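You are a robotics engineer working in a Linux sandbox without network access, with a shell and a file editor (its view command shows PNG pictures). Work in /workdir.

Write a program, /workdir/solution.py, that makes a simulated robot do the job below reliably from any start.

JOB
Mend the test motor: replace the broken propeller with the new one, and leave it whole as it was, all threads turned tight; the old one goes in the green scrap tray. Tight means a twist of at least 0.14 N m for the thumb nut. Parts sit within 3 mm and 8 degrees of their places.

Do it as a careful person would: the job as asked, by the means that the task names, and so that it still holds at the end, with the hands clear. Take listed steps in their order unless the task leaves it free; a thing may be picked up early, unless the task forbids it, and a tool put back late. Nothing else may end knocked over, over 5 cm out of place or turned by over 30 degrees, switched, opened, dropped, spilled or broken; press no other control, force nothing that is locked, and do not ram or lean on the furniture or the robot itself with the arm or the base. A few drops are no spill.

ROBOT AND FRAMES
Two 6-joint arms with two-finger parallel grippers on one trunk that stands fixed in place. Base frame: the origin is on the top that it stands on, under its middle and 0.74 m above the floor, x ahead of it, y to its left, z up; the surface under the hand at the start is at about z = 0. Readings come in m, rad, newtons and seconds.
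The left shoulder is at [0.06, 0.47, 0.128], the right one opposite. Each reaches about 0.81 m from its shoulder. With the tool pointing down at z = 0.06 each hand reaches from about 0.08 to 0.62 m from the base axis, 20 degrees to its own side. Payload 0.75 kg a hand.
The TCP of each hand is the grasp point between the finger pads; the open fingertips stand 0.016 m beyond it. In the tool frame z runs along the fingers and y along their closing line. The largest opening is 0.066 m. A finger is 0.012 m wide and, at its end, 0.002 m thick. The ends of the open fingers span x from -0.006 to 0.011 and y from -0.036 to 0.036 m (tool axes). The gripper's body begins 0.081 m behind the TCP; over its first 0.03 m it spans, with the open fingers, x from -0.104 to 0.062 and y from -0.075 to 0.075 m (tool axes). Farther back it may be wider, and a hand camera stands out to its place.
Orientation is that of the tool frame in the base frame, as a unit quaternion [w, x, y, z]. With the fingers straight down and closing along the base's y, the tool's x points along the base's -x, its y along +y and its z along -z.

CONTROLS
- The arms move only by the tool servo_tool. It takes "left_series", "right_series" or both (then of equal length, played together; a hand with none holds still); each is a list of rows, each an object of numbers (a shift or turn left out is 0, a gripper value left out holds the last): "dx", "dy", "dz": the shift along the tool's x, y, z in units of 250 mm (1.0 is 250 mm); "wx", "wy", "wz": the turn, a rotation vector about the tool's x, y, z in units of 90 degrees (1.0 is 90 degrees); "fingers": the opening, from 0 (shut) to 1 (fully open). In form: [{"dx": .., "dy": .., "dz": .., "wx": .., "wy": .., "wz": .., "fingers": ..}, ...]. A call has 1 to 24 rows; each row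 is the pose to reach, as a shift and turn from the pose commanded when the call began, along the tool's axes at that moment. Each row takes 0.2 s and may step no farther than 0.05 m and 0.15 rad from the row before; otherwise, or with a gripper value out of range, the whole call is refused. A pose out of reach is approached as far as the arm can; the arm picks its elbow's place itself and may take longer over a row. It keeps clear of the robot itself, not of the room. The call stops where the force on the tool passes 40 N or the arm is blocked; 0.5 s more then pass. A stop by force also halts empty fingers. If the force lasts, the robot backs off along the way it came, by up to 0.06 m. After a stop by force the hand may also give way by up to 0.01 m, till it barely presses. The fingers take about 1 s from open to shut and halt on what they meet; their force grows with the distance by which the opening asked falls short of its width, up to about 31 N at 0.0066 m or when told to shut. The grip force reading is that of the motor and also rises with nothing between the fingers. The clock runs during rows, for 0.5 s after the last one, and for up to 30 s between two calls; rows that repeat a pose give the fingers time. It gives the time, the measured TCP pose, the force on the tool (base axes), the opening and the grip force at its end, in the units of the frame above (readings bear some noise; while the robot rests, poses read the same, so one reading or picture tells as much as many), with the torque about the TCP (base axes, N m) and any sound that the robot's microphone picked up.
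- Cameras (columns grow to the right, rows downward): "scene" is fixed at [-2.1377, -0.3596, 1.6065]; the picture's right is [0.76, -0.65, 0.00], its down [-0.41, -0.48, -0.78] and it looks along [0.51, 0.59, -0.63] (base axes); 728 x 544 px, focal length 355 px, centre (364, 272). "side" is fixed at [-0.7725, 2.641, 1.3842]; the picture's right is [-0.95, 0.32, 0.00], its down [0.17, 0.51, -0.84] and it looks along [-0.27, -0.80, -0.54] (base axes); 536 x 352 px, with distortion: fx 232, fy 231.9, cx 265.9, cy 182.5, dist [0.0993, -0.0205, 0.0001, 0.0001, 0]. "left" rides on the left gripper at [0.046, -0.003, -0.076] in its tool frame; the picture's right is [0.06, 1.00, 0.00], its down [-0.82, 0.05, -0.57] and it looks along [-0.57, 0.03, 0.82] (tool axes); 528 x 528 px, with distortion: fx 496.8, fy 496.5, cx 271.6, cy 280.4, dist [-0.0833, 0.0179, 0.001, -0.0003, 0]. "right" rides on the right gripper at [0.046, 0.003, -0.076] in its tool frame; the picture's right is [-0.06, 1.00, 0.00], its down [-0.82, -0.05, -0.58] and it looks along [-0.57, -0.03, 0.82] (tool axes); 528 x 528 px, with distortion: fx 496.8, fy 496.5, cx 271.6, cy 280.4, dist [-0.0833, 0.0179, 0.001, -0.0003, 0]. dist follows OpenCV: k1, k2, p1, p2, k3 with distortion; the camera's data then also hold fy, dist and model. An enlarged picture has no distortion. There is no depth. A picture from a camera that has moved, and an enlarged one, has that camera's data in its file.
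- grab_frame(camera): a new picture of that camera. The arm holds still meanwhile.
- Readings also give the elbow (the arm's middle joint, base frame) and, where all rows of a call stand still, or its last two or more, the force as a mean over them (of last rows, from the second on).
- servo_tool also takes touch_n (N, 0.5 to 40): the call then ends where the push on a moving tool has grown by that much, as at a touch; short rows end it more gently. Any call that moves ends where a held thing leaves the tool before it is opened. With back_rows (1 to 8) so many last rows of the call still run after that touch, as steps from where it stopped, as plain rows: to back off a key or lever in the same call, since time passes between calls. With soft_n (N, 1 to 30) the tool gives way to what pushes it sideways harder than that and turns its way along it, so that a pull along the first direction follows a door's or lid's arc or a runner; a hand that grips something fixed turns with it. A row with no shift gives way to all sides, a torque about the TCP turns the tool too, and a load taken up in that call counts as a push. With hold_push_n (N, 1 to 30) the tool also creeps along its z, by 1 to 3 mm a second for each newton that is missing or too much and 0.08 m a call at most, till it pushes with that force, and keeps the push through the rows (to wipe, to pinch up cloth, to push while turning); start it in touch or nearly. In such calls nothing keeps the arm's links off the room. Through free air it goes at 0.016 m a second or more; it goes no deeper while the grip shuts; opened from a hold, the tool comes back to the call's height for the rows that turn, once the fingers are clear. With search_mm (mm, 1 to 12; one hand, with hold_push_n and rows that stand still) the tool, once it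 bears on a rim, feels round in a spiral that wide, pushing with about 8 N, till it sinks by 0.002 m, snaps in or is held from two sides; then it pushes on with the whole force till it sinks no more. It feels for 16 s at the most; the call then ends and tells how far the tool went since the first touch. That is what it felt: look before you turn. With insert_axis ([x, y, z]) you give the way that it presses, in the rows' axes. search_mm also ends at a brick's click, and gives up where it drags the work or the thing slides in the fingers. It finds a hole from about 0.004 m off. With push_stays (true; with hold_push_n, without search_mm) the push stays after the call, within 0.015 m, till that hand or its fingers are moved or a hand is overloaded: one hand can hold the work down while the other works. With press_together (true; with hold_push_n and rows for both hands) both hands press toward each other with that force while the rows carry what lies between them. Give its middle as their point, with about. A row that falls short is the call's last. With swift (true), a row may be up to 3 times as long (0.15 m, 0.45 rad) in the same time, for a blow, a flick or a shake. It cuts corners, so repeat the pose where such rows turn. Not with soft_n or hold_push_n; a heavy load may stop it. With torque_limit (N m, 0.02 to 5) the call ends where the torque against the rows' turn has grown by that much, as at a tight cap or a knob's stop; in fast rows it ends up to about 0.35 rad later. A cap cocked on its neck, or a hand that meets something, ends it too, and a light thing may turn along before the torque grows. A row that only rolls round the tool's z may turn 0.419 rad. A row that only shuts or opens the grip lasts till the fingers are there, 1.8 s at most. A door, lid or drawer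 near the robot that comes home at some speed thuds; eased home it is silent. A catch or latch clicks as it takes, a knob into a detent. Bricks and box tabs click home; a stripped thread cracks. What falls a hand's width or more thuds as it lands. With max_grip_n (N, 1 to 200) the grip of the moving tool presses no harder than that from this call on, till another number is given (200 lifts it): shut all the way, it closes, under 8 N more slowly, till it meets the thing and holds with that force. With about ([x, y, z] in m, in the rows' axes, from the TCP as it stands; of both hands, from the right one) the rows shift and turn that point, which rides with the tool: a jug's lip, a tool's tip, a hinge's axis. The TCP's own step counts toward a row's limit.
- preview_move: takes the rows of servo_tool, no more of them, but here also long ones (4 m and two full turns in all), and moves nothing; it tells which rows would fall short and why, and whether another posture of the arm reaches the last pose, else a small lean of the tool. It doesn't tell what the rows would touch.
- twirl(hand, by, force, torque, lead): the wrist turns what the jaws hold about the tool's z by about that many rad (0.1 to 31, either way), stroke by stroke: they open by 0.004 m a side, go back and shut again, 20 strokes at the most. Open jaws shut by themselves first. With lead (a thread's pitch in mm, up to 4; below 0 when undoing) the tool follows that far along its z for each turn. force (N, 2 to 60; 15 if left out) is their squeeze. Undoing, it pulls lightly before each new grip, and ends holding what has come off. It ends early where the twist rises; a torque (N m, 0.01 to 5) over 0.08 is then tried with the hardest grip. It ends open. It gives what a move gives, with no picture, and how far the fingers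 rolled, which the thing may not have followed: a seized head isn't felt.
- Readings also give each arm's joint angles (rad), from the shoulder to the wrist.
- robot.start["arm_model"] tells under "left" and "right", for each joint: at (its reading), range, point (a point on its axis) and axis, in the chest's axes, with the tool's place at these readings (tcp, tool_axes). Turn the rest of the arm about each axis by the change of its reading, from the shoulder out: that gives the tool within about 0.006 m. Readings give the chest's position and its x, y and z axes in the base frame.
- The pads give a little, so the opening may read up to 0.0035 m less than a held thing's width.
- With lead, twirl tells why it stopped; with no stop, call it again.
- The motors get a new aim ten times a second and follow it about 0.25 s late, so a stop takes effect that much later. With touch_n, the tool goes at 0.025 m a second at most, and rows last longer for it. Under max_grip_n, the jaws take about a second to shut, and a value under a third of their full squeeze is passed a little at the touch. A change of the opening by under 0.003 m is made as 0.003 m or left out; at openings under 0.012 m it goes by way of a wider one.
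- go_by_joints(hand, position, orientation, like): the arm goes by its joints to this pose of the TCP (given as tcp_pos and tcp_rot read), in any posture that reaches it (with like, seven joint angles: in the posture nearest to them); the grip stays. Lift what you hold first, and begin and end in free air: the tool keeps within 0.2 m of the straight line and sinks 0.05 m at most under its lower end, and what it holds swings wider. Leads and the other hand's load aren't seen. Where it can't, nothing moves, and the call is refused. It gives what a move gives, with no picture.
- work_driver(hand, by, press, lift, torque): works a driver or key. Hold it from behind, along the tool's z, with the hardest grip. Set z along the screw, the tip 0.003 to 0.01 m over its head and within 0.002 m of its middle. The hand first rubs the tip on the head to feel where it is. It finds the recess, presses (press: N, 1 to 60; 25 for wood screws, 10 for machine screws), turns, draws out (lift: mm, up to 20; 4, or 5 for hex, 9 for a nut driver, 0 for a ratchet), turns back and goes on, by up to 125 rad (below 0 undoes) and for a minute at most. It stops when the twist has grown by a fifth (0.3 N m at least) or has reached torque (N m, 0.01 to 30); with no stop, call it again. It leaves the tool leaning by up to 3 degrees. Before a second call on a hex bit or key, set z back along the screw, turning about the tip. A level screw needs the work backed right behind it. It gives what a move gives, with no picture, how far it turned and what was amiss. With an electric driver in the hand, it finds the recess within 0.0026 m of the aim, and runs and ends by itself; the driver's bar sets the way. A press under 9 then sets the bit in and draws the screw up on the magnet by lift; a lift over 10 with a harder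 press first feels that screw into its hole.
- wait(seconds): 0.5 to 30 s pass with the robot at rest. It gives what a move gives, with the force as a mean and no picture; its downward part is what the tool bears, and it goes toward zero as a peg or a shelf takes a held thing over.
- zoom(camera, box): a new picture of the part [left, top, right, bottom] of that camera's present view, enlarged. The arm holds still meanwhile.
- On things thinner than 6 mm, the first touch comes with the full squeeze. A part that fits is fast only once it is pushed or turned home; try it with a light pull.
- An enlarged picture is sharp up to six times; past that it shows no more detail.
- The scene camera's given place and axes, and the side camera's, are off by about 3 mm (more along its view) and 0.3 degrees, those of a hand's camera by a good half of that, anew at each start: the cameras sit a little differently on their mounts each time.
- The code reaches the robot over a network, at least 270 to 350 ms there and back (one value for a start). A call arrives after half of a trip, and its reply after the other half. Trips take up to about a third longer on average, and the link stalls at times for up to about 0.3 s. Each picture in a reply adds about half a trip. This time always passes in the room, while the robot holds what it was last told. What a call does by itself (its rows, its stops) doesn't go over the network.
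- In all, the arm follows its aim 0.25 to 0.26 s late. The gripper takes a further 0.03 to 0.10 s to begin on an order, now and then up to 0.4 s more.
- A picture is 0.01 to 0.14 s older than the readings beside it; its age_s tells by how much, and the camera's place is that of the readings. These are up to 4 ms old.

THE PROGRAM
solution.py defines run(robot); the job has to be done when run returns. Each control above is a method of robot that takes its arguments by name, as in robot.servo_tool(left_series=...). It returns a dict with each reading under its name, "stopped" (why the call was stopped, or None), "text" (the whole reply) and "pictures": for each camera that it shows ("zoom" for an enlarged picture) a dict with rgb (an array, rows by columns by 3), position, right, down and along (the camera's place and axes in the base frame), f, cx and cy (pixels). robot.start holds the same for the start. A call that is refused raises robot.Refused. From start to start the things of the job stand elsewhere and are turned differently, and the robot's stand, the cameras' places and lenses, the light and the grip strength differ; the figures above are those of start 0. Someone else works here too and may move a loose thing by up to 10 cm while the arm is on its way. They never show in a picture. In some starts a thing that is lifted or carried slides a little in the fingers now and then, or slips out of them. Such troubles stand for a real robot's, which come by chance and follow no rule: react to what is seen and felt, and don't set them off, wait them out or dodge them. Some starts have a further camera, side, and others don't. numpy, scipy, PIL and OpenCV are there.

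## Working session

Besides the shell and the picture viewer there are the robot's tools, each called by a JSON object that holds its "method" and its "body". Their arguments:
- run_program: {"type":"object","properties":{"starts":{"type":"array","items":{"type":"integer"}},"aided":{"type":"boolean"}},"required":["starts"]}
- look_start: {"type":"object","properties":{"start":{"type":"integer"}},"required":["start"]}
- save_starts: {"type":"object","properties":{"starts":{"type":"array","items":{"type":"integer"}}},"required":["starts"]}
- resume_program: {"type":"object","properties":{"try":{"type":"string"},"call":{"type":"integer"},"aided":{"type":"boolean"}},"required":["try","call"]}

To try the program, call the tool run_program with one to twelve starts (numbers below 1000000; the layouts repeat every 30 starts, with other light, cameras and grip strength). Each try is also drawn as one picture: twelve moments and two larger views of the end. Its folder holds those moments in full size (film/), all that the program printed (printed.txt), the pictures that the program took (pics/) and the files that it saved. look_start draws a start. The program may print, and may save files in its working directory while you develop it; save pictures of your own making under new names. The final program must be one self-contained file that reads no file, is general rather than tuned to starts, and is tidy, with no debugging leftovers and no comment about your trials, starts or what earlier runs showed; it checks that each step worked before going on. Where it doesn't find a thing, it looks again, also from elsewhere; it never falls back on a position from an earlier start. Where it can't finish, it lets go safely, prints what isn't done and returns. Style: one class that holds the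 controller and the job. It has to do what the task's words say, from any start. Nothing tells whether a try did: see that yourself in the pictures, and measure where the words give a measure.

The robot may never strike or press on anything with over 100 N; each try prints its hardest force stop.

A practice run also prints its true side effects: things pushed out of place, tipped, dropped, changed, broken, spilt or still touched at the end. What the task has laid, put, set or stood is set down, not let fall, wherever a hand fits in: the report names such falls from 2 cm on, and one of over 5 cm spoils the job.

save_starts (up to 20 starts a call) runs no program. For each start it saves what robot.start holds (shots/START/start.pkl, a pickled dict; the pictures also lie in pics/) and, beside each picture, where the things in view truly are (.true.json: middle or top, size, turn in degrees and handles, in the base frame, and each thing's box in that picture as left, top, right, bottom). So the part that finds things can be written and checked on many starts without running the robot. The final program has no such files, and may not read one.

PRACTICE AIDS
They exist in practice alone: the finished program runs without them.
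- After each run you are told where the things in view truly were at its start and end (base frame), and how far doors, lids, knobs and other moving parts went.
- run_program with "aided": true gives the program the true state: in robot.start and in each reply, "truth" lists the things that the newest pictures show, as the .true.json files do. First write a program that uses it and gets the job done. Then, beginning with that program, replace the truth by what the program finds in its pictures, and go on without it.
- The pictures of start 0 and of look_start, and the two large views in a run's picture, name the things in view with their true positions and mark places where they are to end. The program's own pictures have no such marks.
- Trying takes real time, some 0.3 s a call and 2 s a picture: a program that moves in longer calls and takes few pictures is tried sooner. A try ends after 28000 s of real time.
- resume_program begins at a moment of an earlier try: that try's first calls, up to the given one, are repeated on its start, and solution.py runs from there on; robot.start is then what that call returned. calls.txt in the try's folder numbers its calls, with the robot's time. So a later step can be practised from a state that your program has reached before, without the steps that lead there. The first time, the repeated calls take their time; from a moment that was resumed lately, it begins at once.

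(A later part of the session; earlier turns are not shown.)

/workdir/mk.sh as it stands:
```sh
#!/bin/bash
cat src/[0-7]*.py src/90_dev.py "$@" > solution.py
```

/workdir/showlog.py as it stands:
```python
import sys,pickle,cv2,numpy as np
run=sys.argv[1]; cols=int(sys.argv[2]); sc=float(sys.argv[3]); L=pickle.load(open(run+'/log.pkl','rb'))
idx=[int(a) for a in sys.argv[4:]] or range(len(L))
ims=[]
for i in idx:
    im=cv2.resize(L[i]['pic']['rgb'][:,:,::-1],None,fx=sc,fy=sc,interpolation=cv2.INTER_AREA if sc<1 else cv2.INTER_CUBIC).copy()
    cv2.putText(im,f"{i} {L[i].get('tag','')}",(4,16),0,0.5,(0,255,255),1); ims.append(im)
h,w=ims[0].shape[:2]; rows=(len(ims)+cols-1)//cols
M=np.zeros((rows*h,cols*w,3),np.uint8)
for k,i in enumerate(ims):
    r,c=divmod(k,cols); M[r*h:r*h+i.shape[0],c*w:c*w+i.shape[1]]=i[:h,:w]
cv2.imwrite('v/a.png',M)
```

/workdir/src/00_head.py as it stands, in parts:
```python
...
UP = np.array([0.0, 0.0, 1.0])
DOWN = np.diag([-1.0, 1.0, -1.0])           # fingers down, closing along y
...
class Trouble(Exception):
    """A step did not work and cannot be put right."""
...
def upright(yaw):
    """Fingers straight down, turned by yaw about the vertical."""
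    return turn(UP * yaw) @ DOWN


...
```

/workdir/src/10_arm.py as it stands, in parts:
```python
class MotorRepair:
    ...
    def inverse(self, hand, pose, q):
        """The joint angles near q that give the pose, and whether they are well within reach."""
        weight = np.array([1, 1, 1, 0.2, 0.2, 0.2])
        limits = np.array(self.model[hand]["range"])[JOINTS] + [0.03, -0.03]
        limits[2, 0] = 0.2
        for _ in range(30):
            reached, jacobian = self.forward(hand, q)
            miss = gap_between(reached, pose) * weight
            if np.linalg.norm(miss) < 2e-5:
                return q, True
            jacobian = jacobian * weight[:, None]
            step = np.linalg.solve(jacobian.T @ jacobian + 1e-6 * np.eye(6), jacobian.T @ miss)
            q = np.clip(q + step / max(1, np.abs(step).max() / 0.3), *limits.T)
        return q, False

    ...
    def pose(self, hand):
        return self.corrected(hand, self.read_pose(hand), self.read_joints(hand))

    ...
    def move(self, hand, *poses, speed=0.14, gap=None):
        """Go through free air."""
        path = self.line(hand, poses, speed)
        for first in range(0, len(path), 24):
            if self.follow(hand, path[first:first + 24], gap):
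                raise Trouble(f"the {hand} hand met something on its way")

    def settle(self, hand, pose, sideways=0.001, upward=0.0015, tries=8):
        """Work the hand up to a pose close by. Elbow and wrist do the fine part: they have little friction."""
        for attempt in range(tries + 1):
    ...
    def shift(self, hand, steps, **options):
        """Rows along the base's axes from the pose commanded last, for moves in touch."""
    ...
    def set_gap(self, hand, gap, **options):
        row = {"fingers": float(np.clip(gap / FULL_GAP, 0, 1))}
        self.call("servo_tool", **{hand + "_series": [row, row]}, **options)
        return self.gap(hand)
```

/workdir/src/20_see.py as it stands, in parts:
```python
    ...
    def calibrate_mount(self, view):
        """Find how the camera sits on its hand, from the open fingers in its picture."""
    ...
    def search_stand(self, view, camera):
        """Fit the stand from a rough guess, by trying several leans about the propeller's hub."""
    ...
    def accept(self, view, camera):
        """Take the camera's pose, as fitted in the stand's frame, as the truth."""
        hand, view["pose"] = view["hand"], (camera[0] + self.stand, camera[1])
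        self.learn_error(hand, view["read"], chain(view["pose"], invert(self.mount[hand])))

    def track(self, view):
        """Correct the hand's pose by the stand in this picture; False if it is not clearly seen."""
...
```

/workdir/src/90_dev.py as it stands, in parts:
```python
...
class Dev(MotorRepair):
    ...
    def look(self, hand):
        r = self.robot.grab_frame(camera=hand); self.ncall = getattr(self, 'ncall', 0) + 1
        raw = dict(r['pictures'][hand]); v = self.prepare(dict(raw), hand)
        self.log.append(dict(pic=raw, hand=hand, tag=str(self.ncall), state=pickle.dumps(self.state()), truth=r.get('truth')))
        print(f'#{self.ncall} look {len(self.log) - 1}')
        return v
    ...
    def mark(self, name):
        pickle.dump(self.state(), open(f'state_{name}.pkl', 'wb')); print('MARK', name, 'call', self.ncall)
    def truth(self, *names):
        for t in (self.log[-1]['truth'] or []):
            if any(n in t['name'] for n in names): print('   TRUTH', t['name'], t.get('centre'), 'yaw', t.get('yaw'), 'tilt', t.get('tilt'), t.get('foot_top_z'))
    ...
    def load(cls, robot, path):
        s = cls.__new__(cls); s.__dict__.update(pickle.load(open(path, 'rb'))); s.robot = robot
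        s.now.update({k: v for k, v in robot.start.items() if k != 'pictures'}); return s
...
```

View /workdir/v/a.png

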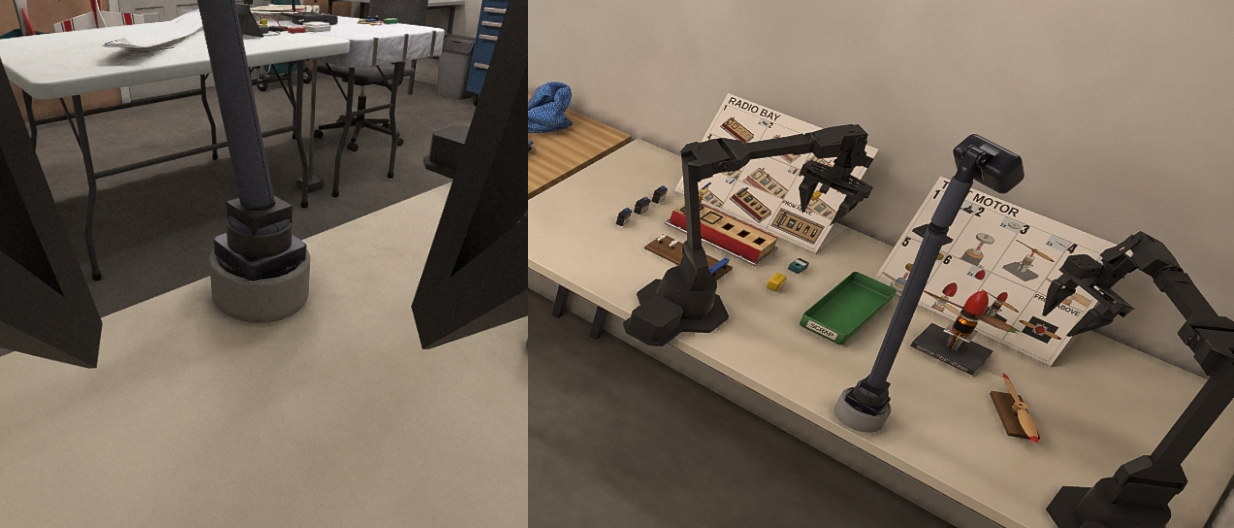

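```bash
cd /workdir && python3 - <<'EOF'
s=open('src/10_arm.py').read()
s=s.replace("        limits[2, 0] = 0.2\n","        limits[0, 1], limits[2, 0] = 1.31, 0.2      # clear of the mast, and the elbow not quite straight\n")
s=s.replace('''                raise Trouble(f"the {hand} hand met something on its way")
''','''                raise Trouble(f"the {hand} hand met something on its way")
        if np.linalg.norm(self.pose(hand)[0] - poses[-1][0]) > 0.016:
            raise Trouble(f"the {hand} hand fell short of {np.round(poses[-1][0], 3)}")
''')
open('src/10_arm.py','w').write(s)
EOF
cat > x6.py <<'EOF'
def park(j,h,P,R,z,name,gap=0.044):
    j.move(h,(P+[0,0,0.17],R),(P+[0,0,z+0.015],R)); j.look(h)
    j.shift(h,[-UP*.004*i for i in range(1,9)],touch_n=6); j.truth(name)
    j.set_gap(h,gap); j.look(h); j.truth(name)
    j.move(h,(j.pose(h)[0]+[0,0,0.045],R),speed=.05); j.look(h)
    j.move(h,(P+[0,0,0.19],R)); j.look(h)
def experiment(robot):
    j=Dev.load(robot,'/workdir/runs/013_start0/state_h.pkl'); h='right'; S=j.stand
    j.move(h,(S+[-0.08,0,0.19],DOWN))
    park(j,h,np.array([0.19,-0.02,0]),DOWN,0.019,'nut')
    j.move(h,(S+[-0.03,0,0.19],DOWN),(S+[0.0025,0,0.175],DOWN)); j.track(j.look(h))
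    j.move(h,(S+[0.0025,0,0.15],DOWN),speed=.05,gap=0.046)
    j.settle(h,(S+[0.0025,0,0.143],DOWN))
    j.set_gap(h,0); j.track(j.look(h))
    j.shift(h,[UP*.005*i for i in range(1,9)]); j.on_shaft=['old']; j.track(j.look(h)); j.truth('washer','broken')
    j.move(h,(S+[-0.08,0,0.19],DOWN))
    park(j,h,np.array([0.235,-0.03,0]),DOWN,0.018,'washer')
    j.mark('i')
    R=upright(-np.pi/2)
    j.move(h,(S+[-0.03,0,0.19],DOWN)); j.track(j.look(h))
    j.move(h,(S+[0,-0.0025,0.18],R)); j.track(j.look(h))
    j.move(h,(S+[0,-0.0025,0.14],R),speed=.05,gap=0.046); j.track(j.look(h))
    j.settle(h,(S+[0,-0.0025,0.1325],R)); j.track(j.look(h))
    j.set_gap(h,0); j.track(j.look(h))
    j.mark('j')
    j.shift(h,[UP*.005*i for i in range(1,11)]); j.on_shaft=[]; j.track(j.look(h)); j.truth('plate','broken')
    j.mark('k')
    j.move(h,(S+[-0.08,0,0.19],R)); j.look(h)
    P=np.array([0.22,0.065,0])
    j.move(h,(P+[0,-0.03,0.17],DOWN))
    j.move(h,(P+[0,0,0.1],DOWN),(P+[0,0,0.035],DOWN)); j.look(h)
    j.shift(h,[-UP*.004*i for i in range(1,9)],touch_n=6)
    j.set_gap(h,0.044); j.look(h); j.truth('broken')
    j.move(h,(j.pose(h)[0]+[0,0,0.045],DOWN),speed=.05); j.look(h)
    j.move(h,(P+[0,-0.03,0.17],DOWN)); j.look(h)
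    j.move(h,(np.array([0.22,-0.24,0.2]),DOWN),gap=.066); j.look(h)
    j.mark('l')
    h='left'
    j.move(h,(np.array([0.27,0.06,0.24]),DOWN)); v=j.look(h); print(j.calibrate_mount(v))
    c,g,s=j.search_stand(v,(v['pose'][0]-S,v['pose'][1])); print(g,s); j.accept(v,c)
    j.move(h,(P+[0,0,0.16],DOWN)); j.track(j.look(h))
    j.move(h,(P+[0,0,0.07],DOWN)); j.look(h)
    j.move(h,(P+[0.04,0.12,0.2],DOWN)); j.look(h); j.truth('tray')
    j.move(h,(P+[0.04,0.12,0.29],DOWN)); j.look(h)
    j.mark('m')
EOF
./mk.sh x6.py
```

```text
(no output)
```

{"method": "resume_program", "body": {"try": "013_start0", "call": 126, "aided": true}}

```text
start 0: the program ran to its end; ended at 295 s after 68 calls; force stops 0; side effects: none; picture: runs/017_start0/film.png
truly, at the start (base frame, m): drive plate middle [0.39, -0.04, 0.111], turned -90.0 degrees; new propeller middle [0.262, -0.224, 0.03], turned 34.0 degrees; spinner cone middle [0.39, -0.04, 0.154], turned -90.0 degrees; broken propeller middle [0.39, -0.033, 0.119], turned -90.0 degrees; scrap top [0.35, 0.19, 0.004], turned -90.0 degrees; peg block middle [0.262, -0.224, 0.016], turned 34.0 degrees; green scrap tray middle [0.35, 0.19, 0.018], turned -90.0 degrees; motor test stand middle [0.39, -0.04, 0.079], turned -90.0 degrees; receiver pack middle [0.32, 0.36, 0.015], turned -86.0 degrees; leaflet middle [0.609, -0.009, 0.133], turned -92.0 degrees; radio receiver middle [0.44, 0.36, 0.01], turned -93.0 degrees
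truly, at the end (base frame, m): new propeller middle [0.262, -0.224, 0.03], turned 34.0 degrees; spinner cone middle [0.193, -0.098, 0.026], turned -89.0 degrees; broken propeller middle [0.218, 0.071, 0.006], turned 1.0 degrees; scrap top [0.35, 0.19, 0.004], turned -90.0 degrees; peg block middle [0.262, -0.224, 0.016], turned 34.0 degrees; green scrap tray middle [0.35, 0.19, 0.018], turned -90.0 degrees; motor test stand middle [0.39, -0.04, 0.079], turned -90.0 degrees; receiver pack middle [0.32, 0.36, 0.015], turned -86.0 degrees; radio receiver middle [0.44, 0.36, 0.01], turned -93.0 degrees; leaflet middle [0.609, -0.009, 0.133], turned -92.0 degrees
  0.01 -0.04]
MARK j call 168
#169 [259] servo r10  p=[ -1.8  -4.  188.4] r=[  0.5   0.9 -89.6] F=[-5.1, -8.0, -3.2] Tz=0.08 gap=22.1 gf=30.8 j7=2.461 
#170 look 16
   track 42 90 [-0.73 -5.01  2.05  2.08 -0.18 -0.02]
   TRUTH drive plate [0.39, -0.04, 0.111] yaw -89.0 tilt 0 [0.108, 0.113]
   TRUTH broken propeller [0.389, -0.035, 0.176] yaw -89.0 tilt 0 [0.169, 0.183]
MARK k call 170
#171 [261] servo r3  p=[-79.2   3.7 190.3] r=[  0.8  -0.4 -89.6] F=[4.5, 7.9, 1.5] Tz=0.04 gap=22.1 gf=30.7 j7=2.594 
#172 look 17
#173 [265] servo r14  p=[-166.    73.6  169.9] r=[-0.6  0.1 -0.6] F=[-2.3, -9.1, -2.9] Tz=-0.07 gap=22.1 gf=31.5 j7=1.25 
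#174 [268] servo r6  p=[-163.4  110.4   38.6] r=[ 0.6 -0.2 -0.1] F=[0.9, 0.2, 1.3] Tz=0.09 gap=22.1 gf=30.9 j7=1.255 
#175 look 18
#176 [271] servo r8 {'touch_n': 6} p=[-163.6  109.1   17.7] r=[-0.1 -0.1 -0. ] F=[-2.4, -5.5, -0.6] Tz=0.01 gap=22.1 gf=30.8 j7=1.255 stopped in row 8 (right hand): the force on the tool changed by as much as was asked; the commanded pose now lies on the row's line, as far along as the tool got
#177 [273] servo r2  p=[-163.4  109.5   17.7] r=[-0.  -0.2 -0. ] F=[-0.1, 0.3, 0.3] Tz=0.05 gap=43.9 gf=0.0 j7=1.255 
#178 look 19
   TRUTH broken propeller [0.218, 0.071, 0.006] yaw 1.0 tilt 0 [0.0, 0.012]
#179 [275] servo r5  p=[-164.9  107.4   56.6] r=[-1.3  0.4  0.1] F=[0.0, 0.7, -2.9] Tz=0.01 gap=43.9 gf=0.0 j7=1.255 
#180 look 20
#181 [278] servo r5  p=[-165.    76.5  169.1] r=[0.5 0.3 0.3] F=[-0.5, 1.1, -1.9] Tz=-0.06 gap=43.9 gf=0.0 j7=1.23 
#182 look 21
#183 [281] servo r10  p=[-168.3 -199.   206.2] r=[ 1.7 -0.9 -0.3] F=[2.2, 2.4, 1.3] Tz=-0.07 gap=66.0 gf=0.1 j7=0.948 
#184 look 22
MARK l call 184
#185 [284] servo l9  p=[-114.7  103.   232.3] r=[ 0.7  0.2 -0.2] F=[-2.2, 6.5, -4.0] Tz=-0.06 gap=66.0 gf=0.1 j7=1.096 
#186 look 23
False
39 43
#187 [287] servo l4  p=[-162.1  106.   164.3] r=[-0.1 -0.1 -0.2] F=[2.4, -5.7, 0.3] Tz=-0.05 gap=66.0 gf=0.1 j7=1.246 
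#188 look 24
   track 59 66 [ 1.32 -3.03 -1.91  0.73  0.02  0.32]
#189 [290] servo l4  p=[-166.   106.1   71.4] r=[ 0.1 -0.3  0.1] F=[-0.3, 0.2, 1.7] Tz=-0.04 gap=66.0 gf=0.0 j7=1.255 
#190 look 25
#191 [292] servo l7  p=[-125.3  227.3  193.8] r=[-0.2  0.7 -0.1] F=[0.2, -0.4, -2.0] Tz=0.03 gap=66.0 gf=0.0 j7=0.997 
#192 look 26
   TRUTH green scrap tray [0.35, 0.19, 0.018] yaw -90.0 tilt 0 [0.0, 0.035]
#193 [295] servo l4  p=[-124.3  230.   290.8] r=[0.1 0.3 0.1] F=[-2.3, 3.1, -2.7] Tz=-0.06 gap=66.0 gf=0.1 j7=1.002 
#194 look 27
MARK m call 194
```

```bash
cd /workdir && cat runs/017_start0/printed.txt | cut -c1-130 | grep -v look;  python3 showlog.py runs/017_start0 6 0.5
```

```text
#127 [200] servo r3  p=[-78.9   0.3 193.8] r=[ 0.2 -0.7 -0.9] F=[4.6, 8.0, 1.3] Tz=0.04 gap=24.7 gf=31.6 j7=1.037 
#128 [203] servo r10  p=[-194.3   18.7   34.4] r=[ 0.1 -0.5 -0. ] F=[0.7, 1.3, 0.5] Tz=0.02 gap=24.7 gf=30.8 j7=1.257 
#130 [206] servo r8 {'touch_n': 6} p=[-193.4   21.9   17.9] r=[ 0.3 -0.6 -0. ] F=[0.1, 1.4, 0.9] Tz=0.0 gap=24.7 gf=31.6 j7=1.257 
   TRUTH thumb nut [0.196, -0.021, 0.022] yaw -110.0 tilt 1 [0.016, 0.029]
#131 [207] servo r2  p=[-193.6   20.8   17.8] r=[ 0.1 -0.5 -0. ] F=[-0.3, -2.3, -0.4] Tz=0.0 gap=43.7 gf=0.0 j7=1.257 
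   TRUTH thumb nut [0.197, -0.018, 0.006] yaw -110.0 tilt 0 [0.0, 0.012]
#133 [210] servo r5  p=[-192.7   19.3   58.6] r=[-0.5  0.3  0.1] F=[-0.1, 0.2, -2.9] Tz=-0.05 gap=43.7 gf=0.0 j7=1.244 
#135 [212] servo r5  p=[-194.3   21.4  190.5] r=[ 0.1 -0.2 -0.1] F=[1.0, -0.6, -2.2] Tz=0.07 gap=43.7 gf=0.1 j7=1.257 
#137 [215] servo r8  p=[  1.2   3.6 173.5] r=[ 0.2  0.6 -0.4] F=[-6.4, -7.5, -2.9] Tz=-0.09 gap=43.7 gf=0.0 j7=0.901 
   track 68 72 [-0.11 -0.21 -0.46  0.05 -0.1   0.05]
#139 [217] servo r3  p=[  1.9   0.2 151.5] r=[0.3 0.2 0.7] F=[7.1, 9.3, 2.3] Tz=-0.04 gap=46.8 gf=0.1 j7=0.88 
#140 [218] servo r2  p=[  3.4  -0.6 147. ] r=[-0.1 -0.3 -0.2] F=[4.5, 6.5, 2.1] Tz=0.05 gap=46.8 gf=0.0 j7=0.894 
#141 [220] servo r2  p=[  3.1   0.4 143.8] r=[ 0.2 -0.1 -0.2] F=[4.8, 5.7, 2.7] Tz=-0.09 gap=46.8 gf=0.0 j7=0.894 
#142 [221] servo r2  p=[  2.7   0.7 143.9] r=[ 0.4 -0.1  0.1] F=[3.2, 4.1, 0.4] Tz=-0.02 gap=24.7 gf=31.2 j7=0.89 
   track 85 87 [ 0.26 -0.41 -0.21 -0.    0.26  0.27]
#144 [224] servo r8  p=[  1.5  -1.  189.4] r=[ 0.8 -0.2  0.5] F=[-5.7, -7.9, -3.5] Tz=-0.04 gap=24.7 gf=31.3 j7=0.888 
   track 55 60 [-0.22  0.71  0.23  0.   -0.19 -0.42]
   TRUTH prop washer [0.389, -0.041, 0.174] yaw -153.0 tilt 1 [0.171, 0.178]
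   TRUTH broken propeller [0.39, -0.033, 0.119] yaw -89.0 tilt 0 [0.113, 0.125]
#146 [227] servo r3  p=[-80.8   1.7 191.9] r=[ 0.1 -0.5  0.1] F=[5.2, 8.5, 2.2] Tz=0.08 gap=24.7 gf=30.9 j7=1.023 
#147 [229] servo r8  p=[-149.1   10.3   35.9] r=[-0.   0.1 -0.7] F=[0.2, 0.5, 2.3] Tz=-0.06 gap=24.7 gf=30.9 j7=1.164 
#149 [232] servo r8 {'touch_n': 6} p=[-147.9   13.3   18. ] r=[ 0.4 -0.  -0.6] F=[1.4, 2.4, 0.0] Tz=-0.02 gap=24.2 gf=30.9 j7=1.16
   TRUTH prop washer [0.237, -0.029, 0.02] yaw -137.0 tilt 0 [0.017, 0.024]
#150 [234] servo r2  p=[-148.4   12.2   18.1] r=[ 0.1  0.1 -0.6] F=[-0.4, -1.4, -0.3] Tz=0.0 gap=44.4 gf=0.1 j7=1.162 
   TRUTH prop washer [0.238, -0.027, 0.004] yaw -137.0 tilt 0 [0.0, 0.007]
#152 [236] servo r5  p=[-148.8   10.1   57.9] r=[-0.7  0.3 -0.3] F=[0.4, 0.1, -2.3] Tz=-0.03 gap=44.4 gf=0.1 j7=1.159 
#154 [238] servo r5  p=[-149.4   11.5  189.9] r=[ 0.2 -0.5  0.3] F=[0.1, -0.3, -2.0] Tz=-0.03 gap=44.4 gf=0.1 j7=1.154 
MARK i call 155
#156 [241] servo r5  p=[-29.7  -1.2 191.3] r=[ 0.2  0.6 -0.3] F=[-5.7, -8.7, -3.1] Tz=-0.1 gap=44.4 gf=0.1 j7=0.939 
   track 104 105 [ 0.76 -0.64  0.27  0.04  0.31  0.43]
#158 [245] servo r14  p=[ -2.1   1.2 179.7] r=[ -0.2   0.  -89.3] F=[-3.6, -4.3, -1.0] Tz=0.07 gap=44.4 gf=0.1 j7=2.464 
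   track 61 61 [-0.74  0.7  -0.31 -0.15 -0.05 -0.03]
#160 [248] servo r4  p=[  1.6  -1.5 139.1] r=[ -0.1   0.2 -90.4] F=[6.7, 9.6, 1.9] Tz=0.06 gap=44.4 gf=0.0 j7=2.47 
   track 45 46 [ 0.08 -0.82 -0.16  0.08  0.04  0.01]
#162 [250] servo r2  p=[  0.2  -2.6 136. ] r=[ -0.2   0.5 -90.3] F=[5.8, 8.4, 1.0] Tz=-0.09 gap=44.4 gf=0.1 j7=2.47 
#163 [251] servo r2  p=[  0.3  -2.9 135.1] r=[ -0.2   0.5 -90.3] F=[1.5, 3.3, -0.1] Tz=-0.09 gap=44.4 gf=0.0 j7=2.47 
#164 [252] servo r2  p=[  0.6  -2.8 135.3] r=[  0.    0.5 -89.9] F=[3.3, 4.8, 1.8] Tz=-0.07 gap=44.4 gf=0.0 j7=2.463 
#165 [253] servo r2  p=[ -0.1  -1.8 131.5] r=[ -0.    0.9 -89.9] F=[4.0, 5.6, 0.1] Tz=0.03 gap=44.4 gf=0.1 j7=2.463 
   track 39 41 [-0.08  0.05 -0.22  0.   -0.01 -0.  ]
#167 [256] servo r2  p=[ -0.1  -2.  131.7] r=[ -0.    0.9 -89.9] F=[4.0, 6.7, 1.4] Tz=0.04 gap=22.1 gf=30.6 j7=2.463 
   track 38 38 [-0.   -0.3  -0.08  0.16  0.01 -0.04]
MARK j call 168
#169 [259] servo r10  p=[ -1.8  -4.  188.4] r=[  0.5   0.9 -89.6] F=[-5.1, -8.0, -3.2] Tz=0.08 gap=22.1 gf=30.8 j7=2.461 
   track 42 90 [-0.73 -5.01  2.05  2.08 -0.18 -0.02]
   TRUTH drive plate [0.39, -0.04, 0.111] yaw -89.0 tilt 0 [0.108, 0.113]
   TRUTH broken propeller [0.389, -0.035, 0.176] yaw -89.0 tilt 0 [0.169, 0.183]
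MARK k call 170
#171 [261] servo r3  p=[-79.2   3.7 190.3] r=[  0.8  -0.4 -89.6] F=[4.5, 7.9, 1.5] Tz=0.04 gap=22.1 gf=30.7 j7=2.594 
#173 [265] servo r14  p=[-166.    73.6  169.9] r=[-0.6  0.1 -0.6] F=[-2.3, -9.1, -2.9] Tz=-0.07 gap=22.1 gf=31.5 j7=1.25 
#174 [268] servo r6  p=[-163.4  110.4   38.6] r=[ 0.6 -0.2 -0.1] F=[0.9, 0.2, 1.3] Tz=0.09 gap=22.1 gf=30.9 j7=1.255 
#176 [271] servo r8 {'touch_n': 6} p=[-163.6  109.1   17.7] r=[-0.1 -0.1 -0. ] F=[-2.4, -5.5, -0.6] Tz=0.01 gap=22.1 gf=30.8 j7=1.
#177 [273] servo r2  p=[-163.4  109.5   17.7] r=[-0.  -0.2 -0. ] F=[-0.1, 0.3, 0.3] Tz=0.05 gap=43.9 gf=0.0 j7=1.255 
   TRUTH broken propeller [0.218, 0.071, 0.006] yaw 1.0 tilt 0 [0.0, 0.012]
#179 [275] servo r5  p=[-164.9  107.4   56.6] r=[-1.3  0.4  0.1] F=[0.0, 0.7, -2.9] Tz=0.01 gap=43.9 gf=0.0 j7=1.255 
#181 [278] servo r5  p=[-165.    76.5  169.1] r=[0.5 0.3 0.3] F=[-0.5, 1.1, -1.9] Tz=-0.06 gap=43.9 gf=0.0 j7=1.23 
#183 [281] servo r10  p=[-168.3 -199.   206.2] r=[ 1.7 -0.9 -0.3] F=[2.2, 2.4, 1.3] Tz=-0.07 gap=66.0 gf=0.1 j7=0.948 
MARK l call 184
#185 [284] servo l9  p=[-114.7  103.   232.3] r=[ 0.7  0.2 -0.2] F=[-2.2, 6.5, -4.0] Tz=-0.06 gap=66.0 gf=0.1 j7=1.096 
False
39 43
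#187 [287] servo l4  p=[-162.1  106.   164.3] r=[-0.1 -0.1 -0.2] F=[2.4, -5.7, 0.3] Tz=-0.05 gap=66.0 gf=0.1 j7=1.246 
   track 59 66 [ 1.32 -3.03 -1.91  0.73  0.02  0.32]
#189 [290] servo l4  p=[-166.   106.1   71.4] r=[ 0.1 -0.3  0.1] F=[-0.3, 0.2, 1.7] Tz=-0.04 gap=66.0 gf=0.0 j7=1.255 
#191 [292] servo l7  p=[-125.3  227.3  193.8] r=[-0.2  0.7 -0.1] F=[0.2, -0.4, -2.0] Tz=0.03 gap=66.0 gf=0.0 j7=0.997 
   TRUTH green scrap tray [0.35, 0.19, 0.018] yaw -90.0 tilt 0 [0.0, 0.035]
#193 [295] servo l4  p=[-124.3  230.   290.8] r=[0.1 0.3 0.1] F=[-2.3, 3.1, -2.7] Tz=-0.06 gap=66.0 gf=0.1 j7=1.002 
MARK m call 194
```

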